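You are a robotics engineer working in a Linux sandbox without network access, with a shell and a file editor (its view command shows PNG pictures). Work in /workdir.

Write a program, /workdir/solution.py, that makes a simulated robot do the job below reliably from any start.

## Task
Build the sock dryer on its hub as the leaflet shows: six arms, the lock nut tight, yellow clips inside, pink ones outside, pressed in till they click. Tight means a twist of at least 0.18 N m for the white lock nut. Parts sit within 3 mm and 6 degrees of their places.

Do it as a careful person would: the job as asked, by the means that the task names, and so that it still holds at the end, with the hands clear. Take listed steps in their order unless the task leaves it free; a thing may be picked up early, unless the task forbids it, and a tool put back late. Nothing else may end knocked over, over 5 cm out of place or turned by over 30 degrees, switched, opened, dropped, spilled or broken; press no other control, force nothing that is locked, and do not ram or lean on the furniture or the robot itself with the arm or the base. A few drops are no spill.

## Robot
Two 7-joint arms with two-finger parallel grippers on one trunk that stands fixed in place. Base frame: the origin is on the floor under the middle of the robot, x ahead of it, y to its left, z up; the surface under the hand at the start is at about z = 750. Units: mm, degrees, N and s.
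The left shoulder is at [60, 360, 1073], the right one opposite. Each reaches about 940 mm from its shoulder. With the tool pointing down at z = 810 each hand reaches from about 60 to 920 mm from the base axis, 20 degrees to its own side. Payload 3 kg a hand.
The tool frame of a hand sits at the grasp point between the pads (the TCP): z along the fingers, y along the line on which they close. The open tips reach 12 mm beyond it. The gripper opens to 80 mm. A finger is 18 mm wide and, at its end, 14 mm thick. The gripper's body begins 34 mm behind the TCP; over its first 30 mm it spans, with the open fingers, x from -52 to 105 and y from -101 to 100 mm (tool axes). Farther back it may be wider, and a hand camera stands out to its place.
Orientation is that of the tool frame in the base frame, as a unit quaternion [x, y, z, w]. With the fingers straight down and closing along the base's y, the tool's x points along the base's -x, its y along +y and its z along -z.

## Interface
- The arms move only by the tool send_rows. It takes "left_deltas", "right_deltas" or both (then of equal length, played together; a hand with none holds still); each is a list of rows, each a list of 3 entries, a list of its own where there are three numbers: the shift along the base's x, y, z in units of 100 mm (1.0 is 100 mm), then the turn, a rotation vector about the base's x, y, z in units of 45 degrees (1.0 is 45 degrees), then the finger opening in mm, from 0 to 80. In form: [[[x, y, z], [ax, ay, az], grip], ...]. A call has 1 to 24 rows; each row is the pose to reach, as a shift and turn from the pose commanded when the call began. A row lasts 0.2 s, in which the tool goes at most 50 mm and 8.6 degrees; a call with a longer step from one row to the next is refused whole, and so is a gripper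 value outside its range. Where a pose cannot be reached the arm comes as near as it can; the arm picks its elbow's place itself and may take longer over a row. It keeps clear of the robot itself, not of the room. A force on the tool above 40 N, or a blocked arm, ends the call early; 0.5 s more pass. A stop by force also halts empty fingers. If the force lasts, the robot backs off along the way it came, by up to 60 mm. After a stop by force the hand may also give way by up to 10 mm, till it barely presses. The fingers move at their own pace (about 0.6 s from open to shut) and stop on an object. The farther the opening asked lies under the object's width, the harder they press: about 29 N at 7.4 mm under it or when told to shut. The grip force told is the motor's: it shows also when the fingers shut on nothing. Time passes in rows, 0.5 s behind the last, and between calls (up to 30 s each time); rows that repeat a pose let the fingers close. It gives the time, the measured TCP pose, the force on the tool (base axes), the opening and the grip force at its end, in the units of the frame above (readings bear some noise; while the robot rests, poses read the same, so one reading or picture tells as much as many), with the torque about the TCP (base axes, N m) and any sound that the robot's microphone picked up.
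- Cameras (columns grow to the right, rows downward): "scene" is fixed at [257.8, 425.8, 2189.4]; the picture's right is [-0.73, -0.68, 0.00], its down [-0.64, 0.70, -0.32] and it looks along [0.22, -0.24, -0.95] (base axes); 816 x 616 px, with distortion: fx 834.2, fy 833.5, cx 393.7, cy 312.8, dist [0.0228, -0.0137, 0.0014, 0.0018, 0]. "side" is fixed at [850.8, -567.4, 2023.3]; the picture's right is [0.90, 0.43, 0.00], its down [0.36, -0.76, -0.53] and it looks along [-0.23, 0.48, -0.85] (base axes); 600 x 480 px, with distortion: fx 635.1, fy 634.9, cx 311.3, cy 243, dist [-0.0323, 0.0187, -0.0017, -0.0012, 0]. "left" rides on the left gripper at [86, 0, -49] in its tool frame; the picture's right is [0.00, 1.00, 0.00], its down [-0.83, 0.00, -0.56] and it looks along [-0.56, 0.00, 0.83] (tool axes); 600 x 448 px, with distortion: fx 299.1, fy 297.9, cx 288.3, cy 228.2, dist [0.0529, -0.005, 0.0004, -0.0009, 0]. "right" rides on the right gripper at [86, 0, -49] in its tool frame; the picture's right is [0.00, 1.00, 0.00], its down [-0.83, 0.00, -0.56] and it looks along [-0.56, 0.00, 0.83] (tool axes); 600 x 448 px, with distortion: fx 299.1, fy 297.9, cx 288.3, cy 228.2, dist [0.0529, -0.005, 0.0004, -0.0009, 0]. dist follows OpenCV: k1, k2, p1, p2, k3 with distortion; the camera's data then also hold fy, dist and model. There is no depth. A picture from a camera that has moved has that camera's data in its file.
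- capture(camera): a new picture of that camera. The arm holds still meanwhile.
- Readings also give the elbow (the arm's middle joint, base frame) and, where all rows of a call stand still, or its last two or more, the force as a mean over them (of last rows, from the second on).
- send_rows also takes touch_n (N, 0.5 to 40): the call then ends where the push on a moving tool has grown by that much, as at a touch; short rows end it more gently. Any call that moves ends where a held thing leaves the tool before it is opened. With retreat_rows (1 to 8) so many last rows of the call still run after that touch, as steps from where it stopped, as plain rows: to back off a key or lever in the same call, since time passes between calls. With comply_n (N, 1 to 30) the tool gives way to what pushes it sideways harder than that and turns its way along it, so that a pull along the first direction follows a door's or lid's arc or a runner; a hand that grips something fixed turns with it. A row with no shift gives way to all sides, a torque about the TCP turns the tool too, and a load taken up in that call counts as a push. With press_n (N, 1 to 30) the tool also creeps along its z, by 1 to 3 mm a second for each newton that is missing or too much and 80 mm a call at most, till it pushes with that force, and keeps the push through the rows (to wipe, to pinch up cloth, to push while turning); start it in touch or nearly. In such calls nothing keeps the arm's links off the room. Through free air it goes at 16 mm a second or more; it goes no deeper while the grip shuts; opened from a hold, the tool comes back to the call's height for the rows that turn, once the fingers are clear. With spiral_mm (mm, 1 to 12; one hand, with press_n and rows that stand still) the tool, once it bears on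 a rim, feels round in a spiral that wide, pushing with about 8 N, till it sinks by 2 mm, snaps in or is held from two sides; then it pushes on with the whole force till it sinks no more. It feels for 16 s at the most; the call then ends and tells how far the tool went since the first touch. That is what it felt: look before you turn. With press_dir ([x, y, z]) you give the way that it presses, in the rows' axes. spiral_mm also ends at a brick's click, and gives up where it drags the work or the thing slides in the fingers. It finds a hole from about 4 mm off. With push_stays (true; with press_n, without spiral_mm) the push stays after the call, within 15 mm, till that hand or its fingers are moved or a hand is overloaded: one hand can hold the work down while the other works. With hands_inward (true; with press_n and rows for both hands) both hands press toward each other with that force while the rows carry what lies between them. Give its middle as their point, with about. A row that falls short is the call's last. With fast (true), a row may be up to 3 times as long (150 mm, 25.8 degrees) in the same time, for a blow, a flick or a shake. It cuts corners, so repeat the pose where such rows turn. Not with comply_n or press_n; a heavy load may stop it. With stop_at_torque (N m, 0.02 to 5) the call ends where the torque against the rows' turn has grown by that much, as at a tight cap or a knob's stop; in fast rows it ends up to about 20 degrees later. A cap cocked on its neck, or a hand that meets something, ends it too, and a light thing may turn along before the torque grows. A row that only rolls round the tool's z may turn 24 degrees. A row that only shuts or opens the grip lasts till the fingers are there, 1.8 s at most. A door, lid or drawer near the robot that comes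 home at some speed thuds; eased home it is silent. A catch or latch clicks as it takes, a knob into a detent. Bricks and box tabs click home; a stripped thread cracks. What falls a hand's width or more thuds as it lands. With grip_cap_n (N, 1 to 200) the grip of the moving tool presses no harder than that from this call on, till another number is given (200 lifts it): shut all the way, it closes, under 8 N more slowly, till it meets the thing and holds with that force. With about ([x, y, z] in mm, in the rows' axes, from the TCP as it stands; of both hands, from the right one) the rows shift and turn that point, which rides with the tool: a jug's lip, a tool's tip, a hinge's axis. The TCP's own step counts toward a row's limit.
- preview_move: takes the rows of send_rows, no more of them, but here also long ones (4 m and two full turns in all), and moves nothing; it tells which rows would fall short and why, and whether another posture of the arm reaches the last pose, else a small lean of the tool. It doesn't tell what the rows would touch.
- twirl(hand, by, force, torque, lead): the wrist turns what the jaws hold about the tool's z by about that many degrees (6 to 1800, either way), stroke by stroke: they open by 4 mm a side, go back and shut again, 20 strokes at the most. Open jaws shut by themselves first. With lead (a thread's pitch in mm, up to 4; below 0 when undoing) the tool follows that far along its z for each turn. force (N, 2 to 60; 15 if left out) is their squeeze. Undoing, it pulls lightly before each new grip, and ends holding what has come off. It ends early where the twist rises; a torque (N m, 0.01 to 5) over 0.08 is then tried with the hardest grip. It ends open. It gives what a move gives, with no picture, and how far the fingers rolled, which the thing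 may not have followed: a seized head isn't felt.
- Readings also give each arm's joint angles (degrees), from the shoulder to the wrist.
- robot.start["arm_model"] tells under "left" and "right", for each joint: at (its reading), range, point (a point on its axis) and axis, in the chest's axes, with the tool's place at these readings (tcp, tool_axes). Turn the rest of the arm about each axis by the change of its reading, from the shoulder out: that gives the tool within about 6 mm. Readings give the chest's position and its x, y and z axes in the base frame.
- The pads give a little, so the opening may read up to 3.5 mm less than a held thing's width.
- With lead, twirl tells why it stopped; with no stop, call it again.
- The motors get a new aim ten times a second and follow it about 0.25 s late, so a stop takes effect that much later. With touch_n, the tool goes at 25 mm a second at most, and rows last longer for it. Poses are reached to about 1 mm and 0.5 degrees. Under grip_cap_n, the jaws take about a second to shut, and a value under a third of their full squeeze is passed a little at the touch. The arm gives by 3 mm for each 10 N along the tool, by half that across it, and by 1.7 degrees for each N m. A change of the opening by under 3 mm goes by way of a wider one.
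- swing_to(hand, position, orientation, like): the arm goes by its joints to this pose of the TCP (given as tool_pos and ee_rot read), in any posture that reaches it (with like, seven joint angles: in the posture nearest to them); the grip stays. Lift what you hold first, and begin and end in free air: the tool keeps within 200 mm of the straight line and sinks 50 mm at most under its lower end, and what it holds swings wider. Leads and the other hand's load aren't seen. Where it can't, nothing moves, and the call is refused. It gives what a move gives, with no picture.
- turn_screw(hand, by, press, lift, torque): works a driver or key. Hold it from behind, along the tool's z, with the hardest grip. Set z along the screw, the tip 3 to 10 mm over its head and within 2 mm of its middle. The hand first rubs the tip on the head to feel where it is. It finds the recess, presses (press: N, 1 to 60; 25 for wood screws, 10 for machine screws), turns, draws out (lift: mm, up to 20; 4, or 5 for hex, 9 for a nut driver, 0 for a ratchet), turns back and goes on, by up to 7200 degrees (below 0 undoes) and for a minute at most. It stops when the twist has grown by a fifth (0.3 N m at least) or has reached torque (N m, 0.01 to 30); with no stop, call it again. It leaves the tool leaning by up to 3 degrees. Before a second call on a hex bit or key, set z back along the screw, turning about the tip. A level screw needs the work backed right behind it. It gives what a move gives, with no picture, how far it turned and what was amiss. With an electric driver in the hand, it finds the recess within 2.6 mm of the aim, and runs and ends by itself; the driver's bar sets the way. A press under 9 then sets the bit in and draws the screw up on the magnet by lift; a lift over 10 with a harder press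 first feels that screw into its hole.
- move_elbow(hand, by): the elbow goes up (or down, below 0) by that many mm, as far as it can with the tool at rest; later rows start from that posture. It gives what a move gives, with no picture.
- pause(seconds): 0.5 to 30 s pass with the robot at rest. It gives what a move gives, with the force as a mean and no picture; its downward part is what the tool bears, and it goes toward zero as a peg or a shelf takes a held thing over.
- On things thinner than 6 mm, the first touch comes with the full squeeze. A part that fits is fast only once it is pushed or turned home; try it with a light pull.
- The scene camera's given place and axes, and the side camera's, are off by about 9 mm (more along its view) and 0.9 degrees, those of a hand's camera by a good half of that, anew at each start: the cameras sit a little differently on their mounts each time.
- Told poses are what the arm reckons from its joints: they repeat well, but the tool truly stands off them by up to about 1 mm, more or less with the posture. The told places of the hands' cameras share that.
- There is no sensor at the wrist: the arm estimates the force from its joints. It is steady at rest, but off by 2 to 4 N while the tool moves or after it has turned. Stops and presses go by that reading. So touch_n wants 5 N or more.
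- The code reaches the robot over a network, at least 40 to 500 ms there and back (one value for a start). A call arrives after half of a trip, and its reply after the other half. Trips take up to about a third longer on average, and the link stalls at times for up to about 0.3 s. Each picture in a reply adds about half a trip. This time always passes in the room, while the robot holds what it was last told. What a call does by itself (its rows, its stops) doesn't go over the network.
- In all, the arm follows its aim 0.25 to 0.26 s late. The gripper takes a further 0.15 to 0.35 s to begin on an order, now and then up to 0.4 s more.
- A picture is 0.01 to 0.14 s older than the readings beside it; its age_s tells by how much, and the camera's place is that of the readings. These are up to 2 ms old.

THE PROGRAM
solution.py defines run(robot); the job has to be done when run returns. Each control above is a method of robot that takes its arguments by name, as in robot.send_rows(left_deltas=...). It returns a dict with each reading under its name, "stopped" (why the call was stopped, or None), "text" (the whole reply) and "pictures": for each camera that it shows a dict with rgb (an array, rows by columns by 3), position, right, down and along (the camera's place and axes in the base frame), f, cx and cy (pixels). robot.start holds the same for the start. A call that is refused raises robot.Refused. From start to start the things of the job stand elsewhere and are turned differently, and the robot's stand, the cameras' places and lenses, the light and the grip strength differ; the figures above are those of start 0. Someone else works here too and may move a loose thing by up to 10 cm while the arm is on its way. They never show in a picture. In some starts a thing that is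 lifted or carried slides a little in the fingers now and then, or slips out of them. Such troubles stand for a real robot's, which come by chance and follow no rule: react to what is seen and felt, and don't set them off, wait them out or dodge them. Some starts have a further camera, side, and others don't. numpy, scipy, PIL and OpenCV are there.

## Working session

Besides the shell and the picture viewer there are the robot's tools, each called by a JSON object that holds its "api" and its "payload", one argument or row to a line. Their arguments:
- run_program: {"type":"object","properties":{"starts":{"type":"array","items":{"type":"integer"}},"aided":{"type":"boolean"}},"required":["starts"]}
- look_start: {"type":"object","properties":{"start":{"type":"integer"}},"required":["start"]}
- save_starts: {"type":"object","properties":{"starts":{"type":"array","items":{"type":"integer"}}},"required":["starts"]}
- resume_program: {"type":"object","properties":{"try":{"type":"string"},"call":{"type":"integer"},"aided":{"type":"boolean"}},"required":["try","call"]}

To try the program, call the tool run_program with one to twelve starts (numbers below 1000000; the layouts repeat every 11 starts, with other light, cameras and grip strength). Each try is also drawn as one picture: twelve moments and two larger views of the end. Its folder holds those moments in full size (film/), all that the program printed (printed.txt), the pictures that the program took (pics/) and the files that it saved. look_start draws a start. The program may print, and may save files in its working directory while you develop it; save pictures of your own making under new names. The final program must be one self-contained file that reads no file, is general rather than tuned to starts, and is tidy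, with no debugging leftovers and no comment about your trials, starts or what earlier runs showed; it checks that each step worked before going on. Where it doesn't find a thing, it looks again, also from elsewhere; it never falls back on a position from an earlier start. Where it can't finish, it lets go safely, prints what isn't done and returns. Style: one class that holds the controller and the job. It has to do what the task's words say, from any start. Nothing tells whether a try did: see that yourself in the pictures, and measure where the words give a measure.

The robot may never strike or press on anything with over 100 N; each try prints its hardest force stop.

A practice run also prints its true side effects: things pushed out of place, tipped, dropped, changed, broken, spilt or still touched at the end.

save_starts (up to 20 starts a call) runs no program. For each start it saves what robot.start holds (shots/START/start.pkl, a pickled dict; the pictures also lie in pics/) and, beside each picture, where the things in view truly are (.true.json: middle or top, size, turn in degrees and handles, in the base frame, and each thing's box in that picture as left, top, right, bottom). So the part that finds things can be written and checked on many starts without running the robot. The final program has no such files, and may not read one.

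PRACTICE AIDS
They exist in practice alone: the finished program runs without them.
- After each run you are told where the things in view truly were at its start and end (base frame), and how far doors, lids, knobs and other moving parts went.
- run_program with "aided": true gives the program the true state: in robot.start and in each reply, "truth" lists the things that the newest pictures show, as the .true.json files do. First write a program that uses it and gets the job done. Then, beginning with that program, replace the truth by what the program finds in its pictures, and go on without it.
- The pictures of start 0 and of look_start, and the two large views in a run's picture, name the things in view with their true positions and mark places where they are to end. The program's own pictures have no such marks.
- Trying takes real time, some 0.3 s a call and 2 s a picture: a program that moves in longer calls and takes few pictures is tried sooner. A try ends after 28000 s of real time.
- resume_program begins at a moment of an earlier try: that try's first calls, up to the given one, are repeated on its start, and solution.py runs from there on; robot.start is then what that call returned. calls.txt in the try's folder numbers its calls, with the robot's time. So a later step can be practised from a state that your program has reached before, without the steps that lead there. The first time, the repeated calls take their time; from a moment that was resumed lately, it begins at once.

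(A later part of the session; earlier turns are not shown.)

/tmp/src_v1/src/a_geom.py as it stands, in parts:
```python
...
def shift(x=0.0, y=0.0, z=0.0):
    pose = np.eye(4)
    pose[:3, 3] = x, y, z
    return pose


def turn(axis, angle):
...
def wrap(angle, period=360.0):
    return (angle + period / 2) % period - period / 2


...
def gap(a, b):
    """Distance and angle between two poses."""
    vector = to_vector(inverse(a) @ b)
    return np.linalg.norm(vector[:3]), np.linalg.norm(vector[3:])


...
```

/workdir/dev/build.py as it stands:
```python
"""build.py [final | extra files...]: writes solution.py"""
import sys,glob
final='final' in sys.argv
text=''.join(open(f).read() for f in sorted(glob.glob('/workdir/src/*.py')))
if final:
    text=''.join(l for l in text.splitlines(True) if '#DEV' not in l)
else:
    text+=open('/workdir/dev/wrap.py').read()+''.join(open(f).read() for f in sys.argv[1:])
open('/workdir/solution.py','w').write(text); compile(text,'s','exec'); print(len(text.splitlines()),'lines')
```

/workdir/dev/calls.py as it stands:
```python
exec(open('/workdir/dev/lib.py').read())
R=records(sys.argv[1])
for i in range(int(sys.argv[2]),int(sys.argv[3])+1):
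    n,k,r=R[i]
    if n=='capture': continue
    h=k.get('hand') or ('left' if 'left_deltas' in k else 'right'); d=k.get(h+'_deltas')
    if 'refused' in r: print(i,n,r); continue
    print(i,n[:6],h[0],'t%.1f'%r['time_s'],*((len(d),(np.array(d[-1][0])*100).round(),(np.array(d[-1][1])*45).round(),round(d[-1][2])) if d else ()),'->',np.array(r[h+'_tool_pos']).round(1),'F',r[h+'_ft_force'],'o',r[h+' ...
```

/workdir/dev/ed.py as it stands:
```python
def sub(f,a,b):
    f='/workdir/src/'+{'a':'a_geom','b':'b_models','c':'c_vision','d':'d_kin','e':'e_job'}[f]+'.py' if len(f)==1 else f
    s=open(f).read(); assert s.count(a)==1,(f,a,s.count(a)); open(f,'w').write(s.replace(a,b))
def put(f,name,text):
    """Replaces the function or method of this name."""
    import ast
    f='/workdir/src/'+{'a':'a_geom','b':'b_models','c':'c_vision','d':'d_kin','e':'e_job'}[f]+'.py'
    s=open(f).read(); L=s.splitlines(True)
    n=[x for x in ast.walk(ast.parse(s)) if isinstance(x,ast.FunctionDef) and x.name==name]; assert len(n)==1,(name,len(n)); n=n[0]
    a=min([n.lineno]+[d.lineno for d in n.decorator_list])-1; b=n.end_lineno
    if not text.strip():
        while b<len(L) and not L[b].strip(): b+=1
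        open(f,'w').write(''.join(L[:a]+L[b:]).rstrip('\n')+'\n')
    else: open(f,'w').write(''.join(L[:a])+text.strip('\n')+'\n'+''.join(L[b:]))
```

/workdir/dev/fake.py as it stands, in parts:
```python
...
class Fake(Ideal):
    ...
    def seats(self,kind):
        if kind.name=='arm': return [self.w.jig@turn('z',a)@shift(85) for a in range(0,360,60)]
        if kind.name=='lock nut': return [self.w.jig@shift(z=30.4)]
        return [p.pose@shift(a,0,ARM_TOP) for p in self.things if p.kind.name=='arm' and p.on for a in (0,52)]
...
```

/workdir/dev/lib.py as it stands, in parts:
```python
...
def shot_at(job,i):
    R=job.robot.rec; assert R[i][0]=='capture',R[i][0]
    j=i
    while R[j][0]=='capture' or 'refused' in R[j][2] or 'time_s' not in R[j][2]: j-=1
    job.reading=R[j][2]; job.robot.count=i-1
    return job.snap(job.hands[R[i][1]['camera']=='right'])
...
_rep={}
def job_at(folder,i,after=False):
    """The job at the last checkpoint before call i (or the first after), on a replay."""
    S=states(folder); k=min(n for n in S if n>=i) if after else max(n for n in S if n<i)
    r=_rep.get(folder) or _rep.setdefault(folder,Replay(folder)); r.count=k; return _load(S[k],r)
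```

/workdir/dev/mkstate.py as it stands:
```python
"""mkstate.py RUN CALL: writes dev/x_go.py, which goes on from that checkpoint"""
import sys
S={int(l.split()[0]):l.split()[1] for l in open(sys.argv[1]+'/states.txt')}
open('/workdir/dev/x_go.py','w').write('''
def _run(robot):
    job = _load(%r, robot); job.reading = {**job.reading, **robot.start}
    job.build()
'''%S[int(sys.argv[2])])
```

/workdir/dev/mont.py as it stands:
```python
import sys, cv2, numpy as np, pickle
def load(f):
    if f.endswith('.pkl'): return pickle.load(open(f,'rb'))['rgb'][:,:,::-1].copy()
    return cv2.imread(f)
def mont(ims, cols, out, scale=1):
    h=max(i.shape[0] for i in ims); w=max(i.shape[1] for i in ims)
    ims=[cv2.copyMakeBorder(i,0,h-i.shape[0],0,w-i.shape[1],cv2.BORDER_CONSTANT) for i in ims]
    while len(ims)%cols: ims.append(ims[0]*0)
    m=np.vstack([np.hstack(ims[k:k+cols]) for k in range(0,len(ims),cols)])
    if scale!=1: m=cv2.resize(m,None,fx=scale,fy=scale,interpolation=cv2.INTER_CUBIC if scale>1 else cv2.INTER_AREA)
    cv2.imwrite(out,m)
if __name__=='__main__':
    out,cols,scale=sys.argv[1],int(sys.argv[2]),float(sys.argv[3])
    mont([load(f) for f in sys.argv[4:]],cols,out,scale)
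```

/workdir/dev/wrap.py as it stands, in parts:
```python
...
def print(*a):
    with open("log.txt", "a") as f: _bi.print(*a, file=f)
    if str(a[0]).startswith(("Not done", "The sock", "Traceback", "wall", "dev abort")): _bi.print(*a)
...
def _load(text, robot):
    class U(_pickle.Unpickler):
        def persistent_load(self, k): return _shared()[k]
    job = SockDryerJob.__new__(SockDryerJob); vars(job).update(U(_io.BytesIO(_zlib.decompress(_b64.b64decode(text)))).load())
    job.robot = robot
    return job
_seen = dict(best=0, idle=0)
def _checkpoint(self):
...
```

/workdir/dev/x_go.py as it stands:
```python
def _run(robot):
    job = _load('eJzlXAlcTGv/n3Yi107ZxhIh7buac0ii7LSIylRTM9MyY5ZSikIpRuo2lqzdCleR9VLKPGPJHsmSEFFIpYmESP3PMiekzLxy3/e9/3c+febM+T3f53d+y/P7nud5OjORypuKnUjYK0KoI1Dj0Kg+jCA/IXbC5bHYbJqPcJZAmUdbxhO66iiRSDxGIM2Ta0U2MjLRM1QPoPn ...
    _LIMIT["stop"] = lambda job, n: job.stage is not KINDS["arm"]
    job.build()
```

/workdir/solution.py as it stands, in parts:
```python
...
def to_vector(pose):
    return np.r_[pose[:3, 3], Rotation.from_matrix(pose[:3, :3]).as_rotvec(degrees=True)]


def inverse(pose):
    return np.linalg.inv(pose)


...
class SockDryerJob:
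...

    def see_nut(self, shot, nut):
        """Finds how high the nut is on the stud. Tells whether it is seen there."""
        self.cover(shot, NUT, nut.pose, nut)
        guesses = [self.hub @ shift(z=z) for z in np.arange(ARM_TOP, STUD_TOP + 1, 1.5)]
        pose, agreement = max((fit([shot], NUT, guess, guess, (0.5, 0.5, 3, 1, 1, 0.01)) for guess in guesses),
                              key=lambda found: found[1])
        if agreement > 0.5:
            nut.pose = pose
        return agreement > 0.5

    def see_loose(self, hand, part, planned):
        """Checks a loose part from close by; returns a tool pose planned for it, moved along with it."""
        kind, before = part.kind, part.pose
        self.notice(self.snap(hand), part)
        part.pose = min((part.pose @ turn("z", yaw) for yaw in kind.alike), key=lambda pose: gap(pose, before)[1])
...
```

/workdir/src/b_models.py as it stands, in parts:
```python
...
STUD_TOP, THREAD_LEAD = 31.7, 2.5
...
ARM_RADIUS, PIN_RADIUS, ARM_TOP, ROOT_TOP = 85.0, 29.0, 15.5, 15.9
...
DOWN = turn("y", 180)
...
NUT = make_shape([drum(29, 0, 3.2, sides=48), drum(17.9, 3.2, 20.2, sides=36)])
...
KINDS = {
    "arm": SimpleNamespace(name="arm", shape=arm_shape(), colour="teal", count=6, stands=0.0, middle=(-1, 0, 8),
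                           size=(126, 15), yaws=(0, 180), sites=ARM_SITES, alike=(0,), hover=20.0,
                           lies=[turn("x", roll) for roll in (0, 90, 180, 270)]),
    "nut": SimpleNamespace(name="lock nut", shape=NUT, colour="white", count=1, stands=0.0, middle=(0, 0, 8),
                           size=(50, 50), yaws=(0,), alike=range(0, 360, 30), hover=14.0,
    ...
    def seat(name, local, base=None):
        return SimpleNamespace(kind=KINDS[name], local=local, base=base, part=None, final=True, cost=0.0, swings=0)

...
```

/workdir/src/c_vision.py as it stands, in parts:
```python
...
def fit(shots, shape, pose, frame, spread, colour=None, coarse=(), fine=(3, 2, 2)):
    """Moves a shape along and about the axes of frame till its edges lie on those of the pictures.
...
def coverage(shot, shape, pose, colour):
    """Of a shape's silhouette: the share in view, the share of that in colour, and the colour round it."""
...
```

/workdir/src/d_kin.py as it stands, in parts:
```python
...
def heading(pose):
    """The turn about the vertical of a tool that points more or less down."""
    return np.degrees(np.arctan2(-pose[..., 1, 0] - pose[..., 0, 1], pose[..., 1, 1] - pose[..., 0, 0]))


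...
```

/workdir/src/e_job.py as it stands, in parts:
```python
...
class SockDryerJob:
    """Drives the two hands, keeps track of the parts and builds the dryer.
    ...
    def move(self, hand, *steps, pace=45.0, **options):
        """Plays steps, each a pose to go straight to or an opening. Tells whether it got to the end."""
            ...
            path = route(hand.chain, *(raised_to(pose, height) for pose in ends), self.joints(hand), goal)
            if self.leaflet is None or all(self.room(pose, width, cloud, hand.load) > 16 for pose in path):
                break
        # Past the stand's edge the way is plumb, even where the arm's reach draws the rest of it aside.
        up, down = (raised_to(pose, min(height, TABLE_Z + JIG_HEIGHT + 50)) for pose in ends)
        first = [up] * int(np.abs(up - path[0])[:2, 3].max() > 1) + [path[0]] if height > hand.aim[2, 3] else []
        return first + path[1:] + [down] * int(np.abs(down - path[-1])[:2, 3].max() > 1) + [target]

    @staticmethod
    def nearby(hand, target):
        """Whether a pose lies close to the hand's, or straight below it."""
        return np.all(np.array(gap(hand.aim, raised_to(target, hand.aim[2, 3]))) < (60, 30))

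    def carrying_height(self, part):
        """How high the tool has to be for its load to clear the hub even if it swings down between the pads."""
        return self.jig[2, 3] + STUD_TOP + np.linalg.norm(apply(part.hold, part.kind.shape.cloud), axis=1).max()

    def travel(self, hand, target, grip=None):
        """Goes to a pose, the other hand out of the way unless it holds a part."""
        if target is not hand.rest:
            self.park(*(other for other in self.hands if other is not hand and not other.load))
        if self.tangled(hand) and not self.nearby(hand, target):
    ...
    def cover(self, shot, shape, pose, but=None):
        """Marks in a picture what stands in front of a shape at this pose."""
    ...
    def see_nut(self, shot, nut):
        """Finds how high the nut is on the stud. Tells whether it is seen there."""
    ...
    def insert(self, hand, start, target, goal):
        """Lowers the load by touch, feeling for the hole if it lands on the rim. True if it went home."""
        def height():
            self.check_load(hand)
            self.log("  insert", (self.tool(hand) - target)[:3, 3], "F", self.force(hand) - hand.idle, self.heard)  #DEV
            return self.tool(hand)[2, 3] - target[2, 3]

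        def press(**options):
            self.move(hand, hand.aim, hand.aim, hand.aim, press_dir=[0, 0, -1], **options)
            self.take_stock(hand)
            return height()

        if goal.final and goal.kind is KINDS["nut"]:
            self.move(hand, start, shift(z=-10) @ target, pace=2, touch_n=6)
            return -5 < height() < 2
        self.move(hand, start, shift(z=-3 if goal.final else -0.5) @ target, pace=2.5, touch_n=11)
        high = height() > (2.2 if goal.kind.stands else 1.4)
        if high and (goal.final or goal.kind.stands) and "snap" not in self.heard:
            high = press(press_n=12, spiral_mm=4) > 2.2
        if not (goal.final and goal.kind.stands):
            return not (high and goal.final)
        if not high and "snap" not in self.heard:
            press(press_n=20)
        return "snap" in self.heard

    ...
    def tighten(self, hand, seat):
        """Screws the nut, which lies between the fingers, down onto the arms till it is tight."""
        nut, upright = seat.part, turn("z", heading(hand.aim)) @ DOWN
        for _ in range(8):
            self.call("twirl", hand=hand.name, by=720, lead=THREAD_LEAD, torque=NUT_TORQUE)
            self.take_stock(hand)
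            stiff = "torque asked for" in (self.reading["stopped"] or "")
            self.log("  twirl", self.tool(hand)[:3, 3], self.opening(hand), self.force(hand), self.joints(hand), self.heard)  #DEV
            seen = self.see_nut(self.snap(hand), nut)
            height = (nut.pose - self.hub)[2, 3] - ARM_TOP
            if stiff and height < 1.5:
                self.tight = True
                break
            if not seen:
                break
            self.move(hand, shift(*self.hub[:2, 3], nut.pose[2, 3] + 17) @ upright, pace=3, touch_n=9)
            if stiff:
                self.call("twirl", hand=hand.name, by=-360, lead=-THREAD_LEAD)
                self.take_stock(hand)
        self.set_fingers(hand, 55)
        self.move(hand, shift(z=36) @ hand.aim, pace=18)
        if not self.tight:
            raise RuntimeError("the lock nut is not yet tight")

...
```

```bash
cd /workdir && python3 - <<'E'
exec(open('/workdir/dev/ed.py').read())
put('e','nearby','''
    @staticmethod
    def nearby(hand, target):
        """Whether the arm gets to a pose with hardly a change of posture."""
        return np.all(np.abs(target - hand.aim)[:3, 3] < (50, 50, 130)) and gap(hand.aim, target)[1] < 30
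''')
sub('e','''        high = height() > (2.2 if goal.kind.stands else 1.4)
''','''        leeway = 2.2 if goal.kind.stands else 1.4
        high = height() > leeway
''')
sub('e','spiral_mm=4) > 2.2','spiral_mm=4) > leeway')
sub('/workdir/dev/wrap.py','''    job.robot = robot
''','''    job.robot = robot
    for h in job.hands: vars(h).setdefault("stops", 0)
''')
E
cut -d' ' -f1 runs/042_start95/states.txt | head -4; cut -d' ' -f1 runs/042_start92/states.txt | head -5
python3 dev/mkstate.py runs/042_start95 32; echo '_LIMIT["stop"]=lambda j,n:n>=2' >> dev/x_go.py; python3 dev/build.py dev/x_go.py
```

```text
0
32
38
40
0
30
32
52
56
2195 lines
```

{"api": "resume_program", "payload": {
  "try": "042_start95",
  "call": 32
}}

```text
start 95: the program ran to its end; ended at 131 s after 25 calls; force stops 0; side effects: none; picture: runs/044_start95/film.png
truly, at the start (base frame, mm): teal dryer arm middle [226.0, 202.0, 758.0], turned 129.0 degrees; teal dryer arm middle [371.0, 269.0, 758.0], turned -73.0 degrees; teal dryer arm middle [326.0, 410.0, 758.0], turned 45.0 degrees; teal dryer arm middle [576.0, 295.0, 758.0], turned 9.0 degrees; teal dryer arm middle [580.0, 147.0, 758.0], turned -85.0 degrees; teal dryer arm middle [569.0, 375.0, 758.0], turned 7.0 degrees; yellow swivel clip middle [291.0, -217.0, 788.0], turned -5.0 degrees; yellow swivel clip middle [299.0, -262.0, 788.0], turned 6.0 degrees; yellow swivel clip middle [306.0, -306.0, 788.0], turned 17.0 degrees; yellow swivel clip middle [337.0, -210.0, 788.0], turned -2.0 degrees; yellow swivel clip middle [344.0, -254.0, 788.0], turned 9.0 degrees; yellow swivel clip middle [352.0, -299.0, 788.0], turned 20.0 degrees; pink swivel clip middle [461.0, -166.0, 788.0], turned -22.0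 degrees; pink swivel clip middle [456.0, -211.0, 788.0], turned -11.0 degrees; pink swivel clip middle [450.0, -255.0, 788.0], turned 0.0 degrees; pink swivel clip middle [507.0, -171.0, 788.0], turned -19.0 degrees
truly, at the end (base frame, mm): teal dryer arm middle [347.0, 93.0, 836.0], turned 149.0 degrees; teal dryer arm middle [371.0, 269.0, 758.0], turned -73.0 degrees; teal dryer arm middle [346.0, 9.0, 836.0], turned -151.0 degrees; teal dryer arm middle [576.0, 295.0, 758.0], turned 9.0 degrees; teal dryer arm middle [580.0, 147.0, 758.0], turned -85.0 degrees; teal dryer arm middle [569.0, 375.0, 758.0], turned 7.0 degrees; yellow swivel clip middle [291.0, -217.0, 788.0], turned -5.0 degrees; yellow swivel clip middle [299.0, -262.0, 788.0], turned 6.0 degrees; yellow swivel clip middle [306.0, -306.0, 788.0], turned 17.0 degrees; yellow swivel clip middle [337.0, -210.0, 788.0], turned -2.0 degrees; yellow swivel clip middle [344.0, -254.0, 788.0], turned 9.0 degrees; yellow swivel clip middle [352.0, -299.0, 788.0], turned 20.0 degrees; pink swivel clip middle [461.0, -166.0, 788.0], turned -22.0 degrees; pink swivel clip middle [456.0, -211.0, 788.0], turned -11.0 degrees; pink swivel clip middle [450.0, -255.0, 788.0], turned 0.0 degrees; pink swivel clip middle [507.0, -171.0, 788.0], turned -19.0 degrees
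dev abort at 2 mounted
wall 71 cpu 6
```

```bash
cd /workdir && cut -c1-150 runs/044_start95/log.txt; python3 dev/mkstate.py runs/042_start95 38; sed -i 's/^    job.build()/    h=job.hands[0]; h.stops=1; job.see_load(h, job.snap(h)); job.build()/' dev/x_go.py; echo '_LIMIT["stop"]=lambda j,n:n>=1' >> dev/x_go.py; python3 dev/build.py dev/x_go.py
```

```text
[0 80s] PICK arm left [226. 201. 750.   0.   0. 130.] site (26, 0, 11.7) [0. 1. 0.] lean 34 twist 0 cost 65
[2 86s]   hover [ 0.99  1.18  0.67 -0.04  0.    0.06] d 138.98 known True
[3 89s]   grip 13.3 32.9 [ 1.5 -0.6  1.6] [-0.09  0.81 -0.84 -0.18 -0.23  0.02]
[4 91s]   to seat [347.  93.] cost 65
[6 94s]   load [ 0.59  0.08  0.27  0.09  0.09 -0.19] score 0.75 merit 0.75 0.75
[6 94s]   hub [0.47 0.07 0.24] score 0.99 view 0.03
[8 96s]   load [ 0.09 -0.   -0.13 -0.01 -0.56  0.05] score 0.76 merit 0.76 0.76
[8 96s]   hub [-0.  0. -1.] score 0.0 view 0.0
    [9] send_rows: stopped in row 12 (left hand): the force on the tool changed by as much as was asked | 
[9 100s]   insert [-0.07 -0.13  0.72] F [-0.6  2.5 -1.3] 
[12 103s]   seen arm [ 0.31 -0.8  -0.   -1.07] score 0.91 view 0.77 col 0.97
[12 103s] PICK arm left [326. 409. 750.   0.  -0.  45.] site (-24, 0, 11.7) [0. 1. 0.] lean 24 twist 0 cost 17
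[14 108s]   hover [-0.66  0.2  -0.29  0.02 -0.   -0.04] d 140.47 known True
[15 111s]   grip 13.3 32.9 [ 1.4 -0.3  0. ] [-0.93 -0.58 -0.08  0.1   0.11 -0.31]
[16 113s]   to seat [346.   8.] cost 22
[19 122s]   load [ 0.44  0.09 -0.24  0.02 -0.18  0.03] score 0.71 merit 0.71 0.71
[19 122s]   hub [-0.41  0.39  0.22] score 0.85 view 0.87
[21 124s]   load [ 0.12  0.04 -0.06  0.04  0.11 -0.09] score 0.75 merit 0.75 0.75
[21 124s]   hub [-0.15  0.48  0.22] score 0.87 view 0.88
    [22] send_rows: stopped in row 12 (left hand): the force on the tool changed by as much as was asked | 
[22 128s]   insert [-0.03  0.04 -0.1 ] F [ 2.2 -6.2  0.8] 
[25 131s]   seen arm [ 0.34 -1.22  0.   -1.21] score 0.86 view 0.7 col 0.96
dev abort at 2 mounted
wall 71 cpu 6
2195 lines
```

{"api": "resume_program", "payload": {
  "try": "042_start95",
  "call": 38
}}

```text
start 95: the program ran to its end; ended at 110 s after 9 calls; force stops 1, the hardest at 40 N; side effects: none; picture: runs/045_start95/film.png
truly, at the start (base frame, mm): teal dryer arm middle [226.0, 202.0, 758.0], turned 129.0 degrees; teal dryer arm middle [371.0, 269.0, 758.0], turned -73.0 degrees; teal dryer arm middle [326.0, 410.0, 758.0], turned 45.0 degrees; teal dryer arm middle [576.0, 295.0, 758.0], turned 9.0 degrees; teal dryer arm middle [580.0, 147.0, 758.0], turned -85.0 degrees; teal dryer arm middle [569.0, 375.0, 758.0], turned 7.0 degrees; yellow swivel clip middle [291.0, -217.0, 788.0], turned -5.0 degrees; yellow swivel clip middle [299.0, -262.0, 788.0], turned 6.0 degrees; yellow swivel clip middle [306.0, -306.0, 788.0], turned 17.0 degrees; yellow swivel clip middle [337.0, -210.0, 788.0], turned -2.0 degrees; yellow swivel clip middle [344.0, -254.0, 788.0], turned 9.0 degrees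; yellow swivel clip middle [352.0, -299.0, 788.0], turned 20.0 degrees; pink swivel clip middle [461.0, -166.0, 788.0], turned -22.0 degrees; pink swivel clip middle [456.0, -211.0, 788.0], turned -11.0 degrees; pink swivel clip middle [450.0, -255.0, 788.0], turned 0.0 degrees; pink swivel clip middle [507.0, -171.0, 788.0], turned -19.0 degrees
truly, at the end (base frame, mm): teal dryer arm middle [348.0, 92.0, 836.0], turned 148.0 degrees; teal dryer arm middle [371.0, 269.0, 758.0], turned -73.0 degrees; teal dryer arm middle [576.0, 295.0, 758.0], turned 9.0 degrees; teal dryer arm middle [569.0, 375.0, 758.0], turned 7.0 degrees; yellow swivel clip middle [291.0, -217.0, 788.0], turned -5.0 degrees; yellow swivel clip middle [299.0, -262.0, 788.0], turned 6.0 degrees; yellow swivel clip middle [306.0, -306.0, 788.0], turned 17.0 degrees; yellow swivel clip middle [337.0, -210.0, 788.0], turned -2.0 degrees; yellow swivel clip middle [344.0, -254.0, 788.0], turned 9.0 degrees; yellow swivel clip middle [352.0, -299.0, 788.0], turned 20.0 degrees; pink swivel clip middle [461.0, -166.0, 788.0], turned -22.0 degrees; pink swivel clip middle [456.0, -211.0, 788.0], turned -11.0 degrees; pink swivel clip middle [450.0, -255.0, 788.0], turned 0.0 degrees; pink swivel clip middle [507.0, -171.0, 788.0], turned -19.0 degrees; pink swivel clip middle [501.0, -216.0, 788.0], turned -8.0 degrees; pink swivel clip middle [496.0, -261.0, 788.0], turned 3.0 degrees
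dev abort at 1 mounted
wall 24 cpu 2
```

```bash
cd /workdir && cut -c1-170 runs/045_start95/log.txt; python3 dev/mkstate.py runs/042_start92 52; sed -i 's/^    job.build()/    h=job.hands[0]\n    try: job.see_mounted(job.snap(h), job.seats[1])\n    except RuntimeError as e: print(e)\n    job.build()/' dev/x_go.py; echo '_LIMIT["stop"]=lambda j,n:n>=2' >> dev/x_go.py; python3 dev/build.py dev/x_go.py
```

```text
[1 96s]   load [ 9.66  0.05  1.11  0.42 29.59 -0.4 ] score 0.64 merit -0.49 0.64
[1 96s]   to seat [347.  93.] cost 0
[3 101s]   load [-0.31  0.02  0.29  0.09 -0.39  0.05] score 0.85 merit 0.85 0.85
[3 101s]   hub [0.3  0.6  0.35] score 0.79 view 0.13
[5 102s]   load [ 0.2   0.04 -0.16 -0.03  0.17 -0.03] score 0.85 merit 0.85 0.85
[5 102s]   hub [0.05 1.22 0.22] score 0.94 view 0.05
    [6] send_rows: stopped in row 12 (left hand): the force on the tool changed by as much as was asked | 
[6 106s]   insert [ 0.37 -0.31  0.15] F [1.3 0.9 2.6] 
[9 109s]   seen arm [-0.4  -0.85  0.   -1.29] score 0.91 view 1.0 col 0.97
dev abort at 1 mounted
wall 24 cpu 2
2198 lines
```

{"api": "resume_program", "payload": {
  "try": "042_start92",
  "call": 52
}}

```text
start 92: the program ran to its end; ended at 251 s after 61 calls; force stops 0; side effects: none; picture: runs/046_start92/film.png
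truly, at the start (base frame, mm): teal dryer arm middle [521.0, 190.0, 758.0], turned 88.0 degrees; teal dryer arm middle [698.0, 386.0, 758.0], turned -163.0 degrees; teal dryer arm middle [541.0, 327.0, 758.0], turned -43.0 degrees; teal dryer arm middle [718.0, 236.0, 758.0], turned 37.0 degrees; teal dryer arm middle [540.0, 437.0, 758.0], turned 13.0 degrees; teal dryer arm middle [833.0, 381.0, 758.0], turned 106.0 degrees; yellow swivel clip middle [542.0, -185.0, 788.0], turned 0.0 degrees; yellow swivel clip middle [554.0, -228.0, 788.0], turned 11.0 degrees; yellow swivel clip middle [565.0, -272.0, 788.0], turned 22.0 degrees; yellow swivel clip middle [587.0, -173.0, 788.0], turned 3.0 degrees; yellow swivel clip middle [598.0, -217.0, 788.0], turned 14.0 degrees; yellow swivel clip middle [610.0, -260.0, 788.0], turned 25.0 degrees; pink swivel clip middle [670.0, -155.0, 788.0], turned -11.0 degrees; pink swivel clip middle [673.0, -200.0, 788.0], turned 0.0 degrees; pink swivel clip middle [676.0, -245.0, 788.0], turned 11.0 degrees; pink swivel clip middle [716.0, -152.0, 788.0], turned -8.0 degrees
truly, at the end (base frame, mm): teal dryer arm middle [673.0, 134.0, 836.0], turned 88.0 degrees; teal dryer arm middle [698.0, 386.0, 758.0], turned -163.0 degrees; teal dryer arm middle [541.0, 327.0, 758.0], turned -43.0 degrees; teal dryer arm middle [718.0, 236.0, 758.0], turned 37.0 degrees; teal dryer arm middle [744.0, 89.0, 836.0], turned 28.0 degrees; teal dryer arm middle [833.0, 381.0, 758.0], turned 106.0 degrees; yellow swivel clip middle [542.0, -185.0, 788.0], turned 0.0 degrees; yellow swivel clip middle [554.0, -228.0, 788.0], turned 11.0 degrees; yellow swivel clip middle [565.0, -272.0, 788.0], turned 22.0 degrees; yellow swivel clip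 middle [587.0, -173.0, 788.0], turned 3.0 degrees; yellow swivel clip middle [598.0, -217.0, 788.0], turned 14.0 degrees; yellow swivel clip middle [610.0, -260.0, 788.0], turned 25.0 degrees; pink swivel clip middle [670.0, -155.0, 788.0], turned -11.0 degrees; pink swivel clip middle [673.0, -200.0, 788.0], turned 0.0 degrees; pink swivel clip middle [676.0, -245.0, 788.0], turned 11.0 degrees; pink swivel clip middle [716.0, -152.0, 788.0], turned -8.0 degrees
dev abort at 2 mounted
wall 151 cpu 22
```

```bash
cd /workdir && cut -c1-170 runs/046_start92/log.txt
```

```text
[1 121s]   seen arm [-0.12 -1.17  0.   -1.59] score 0.38 view 0.92 col 0.97
the arm does not sit in its place
[3 124s] look [672. 135. 828.] [1, 0, 0, 0]
[10 140s] EXAMINED arm [673. 141. 840.] [672.55 136.68 832.52  -3.85   2.46  88.55] score 0.82 0.82
[10 140s] PICK arm right [673. 137. 833.  -4.   2.  89.] site (-24, 0, 11.7) [0. 1. 0.] lean 1 twist 0 cost 1
[12 147s]   hover [-0.17  0.09 -0.    0.    0.    0.11] d 157.54 known True
[13 151s]   grip 13.4 22.2 [0.3 1.1 1.5] [ 0.14 -0.17 -0.66  0.2  -0.34 -0.03]
[14 152s]   to seat [672. 136.] cost 1
[16 154s]   load [-0.45  0.14  0.81 -0.09 -0.12  0.48] score 0.73 merit 0.72 0.72
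[16 154s]   hub [ 0.32  0.11 -1.13] score 0.83 view 0.9
[18 156s]   load [ 0.06  0.01 -0.   -0.06  0.01  0.03] score 0.82 merit 0.77 0.77
[18 156s]   hub [ 0.38  0.3  -1.08] score 0.65 view 0.86
[19 159s]   insert [ 0.09  0.31 -0.23] F [-2.  -1.8  2.4] 
[22 162s]   seen arm [-0.33 -1.13  0.   -1.26] score 0.87 view 0.99 col 0.97
[22 162s] PICK arm left [541. 438. 750.   0.   0.  13.] site (-24, 0, 11.7) [0. 1. 0.] lean 12 twist 0 cost 15
[25 172s]   hover [ 0.26  0.32  0.05 -0.05  0.    0.23] d 142.84 known True
[26 175s]   grip 13.4 21.7 [-0.7 -0.3  1. ] [-0.24 -0.14 -0.43 -0.02 -0.23 -0.12]
Planning anew: the arm slipped out of the left hand.
[29 179s] look [533. 436. 750.] [1, 0, 0, 0]
[29 179s]    found arm [541. 439. 750.  -0.  -0.  12.] d 343
[36 195s] EXAMINED arm [540. 439. 758.] [541.29 439.03 750.39  -0.12  -0.12  12.34] score 0.87 0.87
[36 195s] PICK arm left [541. 439. 750.  -0.  -0.  12.] site (-24, 0, 11.7) [0. 1. 0.] lean 12 twist 0 cost 7
[38 203s]   hover [ 0.53 -0.01  0.11  0.    0.   -0.01] d 143.68 known True
[39 206s]   grip 13.4 21.8 [ 0.2 -1.1  1.1] [-0.65  0.08  0.04 -0.02 -0.1  -0.13]
Planning anew: the arm slipped out of the left hand.
[42 210s] look [533. 437. 750.] [1, 0, 0, 0]
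[42 210s]    found arm [541. 440. 750.   0.  -0.  12.] d 342
[48 222s] EXAMINED arm [540. 440. 758.] [540.34 439.6  750.25  -0.23  -0.18  11.65] score 0.81 0.81
[48 222s] PICK arm left [540. 440. 750.  -0.  -0.  12.] site (-24, 0, 11.7) [0. 1. 0.] lean 12 twist 0 cost 7
[51 233s]   hover [ 0.34  0.27  0.07 -0.01  0.    0.04] d 142.96 known True
[52 237s]   grip 13.4 21.9 [0.3 0.  0.9] [-0.16  0.09  0.18 -0.06  0.02 -0.31]
[53 238s]   to seat [745.  91.] cost 8
[55 242s]   load [-0.97  0.16 -0.71 -0.05 -1.7   0.26] score 0.7 merit 0.7 0.7
[55 242s]   hub [ 0.29 -0.05 -1.05] score 0.74 view 0.93
[57 245s]   load [ 0.45  0.09 -0.48 -0.02 -0.02  0.03] score 0.77 merit 0.76 0.76
[57 245s]   hub [ 0.21  0.35 -1.01] score 0.68 view 0.84
[58 248s]   insert [ 0.14 -0.55  0.54] F [-1.9 -0.3  6.9] 
[61 251s]   seen arm [-0.12 -1.38  0.   -1.3 ] score 0.84 view 0.88 col 0.96
dev abort at 2 mounted
wall 151 cpu 22
```

```bash
cd /workdir && grep -A14 -m1 "twirl:" runs/042_start96/log.txt | cut -c1-200; grep -A8 "not yet tight" runs/042_start96/log.txt | cut -c1-200; python3 dev/calls.py runs/042_start92 162 174 | cut -c1-200; grep "\[165\]" runs/042_start92/log.txt; grep -c "out of reach" runs/03[89]*/log.txt runs/042*/log.txt | grep -v ":0"
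```

```text
    [179] twirl:  | fingers rolled: 720.0 | strokes: 5
[179 515s]   twirl [ 719.37 -100.54  876.19] 54.0 [-0.8 -0.2  0. ] [23.9 40.4 -2.6 88.7  0.5 50.2 51.5] 
[180 515s]   nut [ 0.13 -0.41 25.76  0.64  0.3   0.  ] score 0.69
    [182] twirl:  | fingers rolled: 720.0 | strokes: 5
[182 573s]   twirl [ 720.37 -100.34  866.29] 54.2 [-1.2 -1.2  0.6] [23.7 41.6 -2.7 88.2  2.3 49.9 50.3] 
[183 573s]   nut [ 0.45 -0.17 21.07  1.01  0.39  0.  ] score 0.65
    [185] twirl:  | fingers rolled: 720.0 | strokes: 5
[185 629s]   twirl [ 719.77 -100.04  861.69] 54.2 [-0.4 -0.9 -1. ] [23.7 41.8 -2.8 88.7  2.7 48.8 49.7] 
[186 629s]   nut [ 0.55  0.5  16.43  0.53  0.75  0.  ] score 0.49
Planning anew: the lock nut is not yet tight.
[189 637s]   nut [ 0.85  0.48 15.72 -1.02 -0.21  0.  ] score 0.74
[190 642s]   grip 34.8 38.3 [ 0.4 -1.9  3.7] [ 0.16 -0.06  0.02 -0.22  0.08  0.25]
    [191] twirl: the twist at the wrist rose to the torque asked for | fingers rolled: 9.0 | strokes: 2
[191 655s]   twirl [ 720.77 -100.04  861.59] 54.2 [0.3 2.  2.4] [  6.7  44.1  18.5  87.  -16.6  51.7 -69.1] 
[192 655s]   nut [ 0.66  0.14 16.21 -0.99  0.09  0.  ] score 0.65
Planning anew: the lock nut is not yet tight.
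[189 637s]   nut [ 0.85  0.48 15.72 -1.02 -0.21  0.  ] score 0.74
[190 642s]   grip 34.8 38.3 [ 0.4 -1.9  3.7] [ 0.16 -0.06  0.02 -0.22  0.08  0.25]
    [191] twirl: the twist at the wrist rose to the torque asked for | fingers rolled: 9.0 | strokes: 2
[191 655s]   twirl [ 720.77 -100.04  861.59] 54.2 [0.3 2.  2.4] [  6.7  44.1  18.5  87.  -16.6  51.7 -69.1] 
[192 655s]   nut [ 0.66  0.14 16.21 -0.99  0.09  0.  ] score 0.65
[195 660s]   hub [ 0.97  0.02 -0.07] score 0.71 view 0.28
[195 660s]   yaw -0.4
[195 660s]   seen arm [-0.21 -0.08 -0.    0.07] score 0.73 view 0.84 col 0.91
162 send_r r t359.1 16 [  1.  -1. -22.] [0. 1. 0.] 0 -> [669.6  49.8 877.4] F [0.0, 0.9, 0.0] o 35.2 J [  32   46    3   79   -3   56 -129] 
163 twirl r t403.0 -> [670.7  49.5 873.1] F [-3.2, 2.8, -2.8] o 54.2 J [39 47 -7 78  6 56 46] 
165 send_r r t407.2 24 [-1.  0. -2.] [  -1.    0. -169.] 54 -> [671.7  43.4 869.8] F [-1.7, 0.2, -1.4] o 54.2 J [ 71  65 -58  76  56  70 119] 
166 twirl r t473.3 -> [669.9  49.5 868.1] F [3.2, -0.9, 0.9] o 54.1 J [ 31  47   4  79  -2  55 -34] 
168 send_r r t477.2 14 [-0.  0. -3.] [ 0. -1. 95.] 54 -> [670.   49.3 865.8] F [-0.2, -3.1, 0.3] o 54.1 J [  18   49   21   79  -19   56 -121] 
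169 twirl r t523.5 -> [670.5  49.5 861.1] F [-1.7, 1.6, 1.3] o 54.1 J [36 47 -3 79  3 54 48] 
171 send_r r t527.7 24 [-1.  0. -0.] [   0.    0. -169.] 54 -> [671.1  45.3 859.6] F [-2.7, -0.6, -2.4] o 54.2 J [ 69  63 -54  76  52  66 119] 
172 twirl r t574.3 -> [669.2  49.3 861.5] F [-1.0, -2.6, -1.6] o 54.4 J [ 44  48 -14  80  13  54 -24] 
174 send_r r t576.0 3 [-0. -0. 36.] [0. 0. 0.] 54 -> [668.5  48.7 898.1] F [0.5, -2.2, -1.6] o 54.4 J [ 44  44 -14  80  12  57 -23] 
    [165] send_rows: stopped in row 15 (right hand): the force on the tool changed by as much as was asked | right hand out of reach, approached as far as the arm can: row 15 (row 15: joint 7 at its end (1 is at the shoulder); short by 0.0 mm and 5.0 degrees)
runs/038_start1002/log.txt:1
runs/038_start1066/log.txt:2
runs/038_start1101/log.txt:2
runs/038_start1108/log.txt:2
runs/039_start80/log.txt:1
runs/039_start81/log.txt:2
runs/039_start82/log.txt:1
runs/039_start89/log.txt:2
runs/042_start100/log.txt:2
runs/042_start102/log.txt:1
runs/042_start92/log.txt:2
runs/042_start94/log.txt:1
```

```bash
cd /workdir && python3 - <<'E'
exec(open('/workdir/dev/ed.py').read())
sub('e','''        nut, upright = seat.part, turn("z", heading(hand.aim)) @ DOWN
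''','''        nut = seat.part
''')
sub('e','''            self.move(hand, shift(*self.hub[:2, 3], nut.pose[2, 3] + 17) @ upright''','''            upright = turn("z", heading(hand.aim)) @ DOWN
            self.move(hand, shift(*self.hub[:2, 3], nut.pose[2, 3] + 17) @ upright''')
E
cat runs/0[2-4]*/log.txt | grep "   nut \[" | sed 's/.*score //' | sort -n | head -12 | tr '\n' ' '; cat runs/0[2-4]*/log.txt | grep -c "   nut \["
cat > dev/t49.py <<'E'
exec(open('/workdir/dev/lib.py').read())
import re
got=[]; SockDryerJob.log=lambda s,*a:got.append(a[-1]) if a[0]=='  nut' else None
for run in sorted(glob.glob('runs/042_start*')):
    L=open(run+'/log.txt').read().split('twirl')[0]; calls=[int(c) for c in re.findall(r'\[(\d+) .*  seen arm',L)]
    for c in sorted(set(calls))[-2:]:
        job=job_at(run,c); job.see_nut(shot_at(job,c),SimpleNamespace(pose=job.hub@shift(z=20)))
    _rep.clear()
print(np.sort(got))
E
python3 dev/t49.py
```

```text
0.43 0.49 0.54 0.54 0.56 0.58 0.58 0.58 0.59 0.6 0.6 0.6 193
[0.14 0.16 0.17 0.18 0.19 0.2  0.26 0.27 0.27 0.28 0.3  0.31 0.35 0.38 0.38 0.38 0.39 0.39 0.39 0.4  0.41 0.42]
```

```bash
cd /workdir && cat > dev/t49.py <<'E'
exec(open('/workdir/dev/lib.py').read())
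import re
SockDryerJob.log=lambda s,*a:None
def see(job,shot,z):
    nut=job.seats[6].part or next((p for p in job.parts if p.kind is KINDS['nut']),None)
    job.cover(shot,NUT,job.hub@shift(z=z),nut)
    guesses = [job.hub @ shift(z=z) for z in np.arange(ARM_TOP, STUD_TOP + 1, 1.5)]
    pose,a=max((fit([shot], NUT, g, g, (0.5, 0.5, 3, 1, 1, 0.01)) for g in guesses),key=lambda f:f[1])
    p2,a2=max((fit([shot], NUT, pose@shift(x,y), pose, (0.5, 0.5, 3, 1, 1, 0.01)) for x,y in ((0,0),(1,0),(-1,0),(0,1),(0,-1))),key=lambda f:f[1])
    return a,a2,coverage(shot,NUT,pose,'white')[1]
no,yes=[],[]
for run in sorted(glob.glob('runs/042_start*')+glob.glob('runs/038_start*'))[int(sys.argv[1])::2]:
    T=open(run+'/log.txt').read(); L=T.split('twirl')[0]; calls=[int(c) for c in re.findall(r'\[(\d+) .*  seen arm',L)]
    for c in sorted(set(calls))[-2:-1]:
        job=job_at(run,c); no.append(see(job,shot_at(job,c),20))
    for c in map(int,re.findall(r'\[(\d+) .*   nut \[',T)):
        job=job_at(run,c,True); yes.append(see(job,shot_at(job,c),20))
    _rep.clear()
print(np.percentile(no,[50,90,100],axis=0).T,np.percentile(yes,[0,5,50],axis=0).T,sep='\n')
E
python3 dev/t49.py 0 > /tmp/a0 & python3 dev/t49.py 1; wait; cat /tmp/a0
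```

```text
[[0.23 0.28 0.3 ]
 [0.21 0.32 0.34]
 [0.59 0.65 0.68]]
[[0.54 0.61 0.66]
 [0.62 0.62 0.68]
 [0.54 0.61 0.98]]
[[0.21 0.33 0.4 ]
 [0.23 0.33 0.46]
 [0.56 0.62 0.63]]
[[0.49 0.61 0.69]
 [0.64 0.64 0.7 ]
 [0.41 0.6  0.97]]
```

```bash
cd /workdir && python3 - <<'E'
exec(open('/workdir/dev/ed.py').read())
put('e','see_nut','''
    def see_nut(self, shot, nut):
        """Finds how high the nut is on the stud. Tells whether it is seen there."""
        self.cover(shot, NUT, nut.pose, nut)
        pose = self.hub
        for changes in ([shift(z=z) for z in np.arange(ARM_TOP, STUD_TOP + 1, 1.5)],
                        [shift(x, y) for x, y in ((0, 0), (1, 0), (-1, 0), (0, 1), (0, -1))]):
            pose, agreement = max((fit([shot], NUT, guess, guess, (0.5, 0.5, 3, 1, 1, 0.01))
                                   for guess in pose @ changes), key=lambda found: found[1])
        self.log("  nut", to_vector(inverse(self.hub) @ pose), "score", agreement)  #DEV
        if agreement > 0.5:
            nut.pose = pose
        return agreement > 0.5
''')
E
python3 dev/build.py final; awk 'length>120' solution.py; python3 -m pyflakes solution.py 2>&1 | head; cp -r src dev/old/src_v9; python3 dev/build.py
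```

```text
2098 lines
python3.13: No module named pyflakes
2193 lines
```

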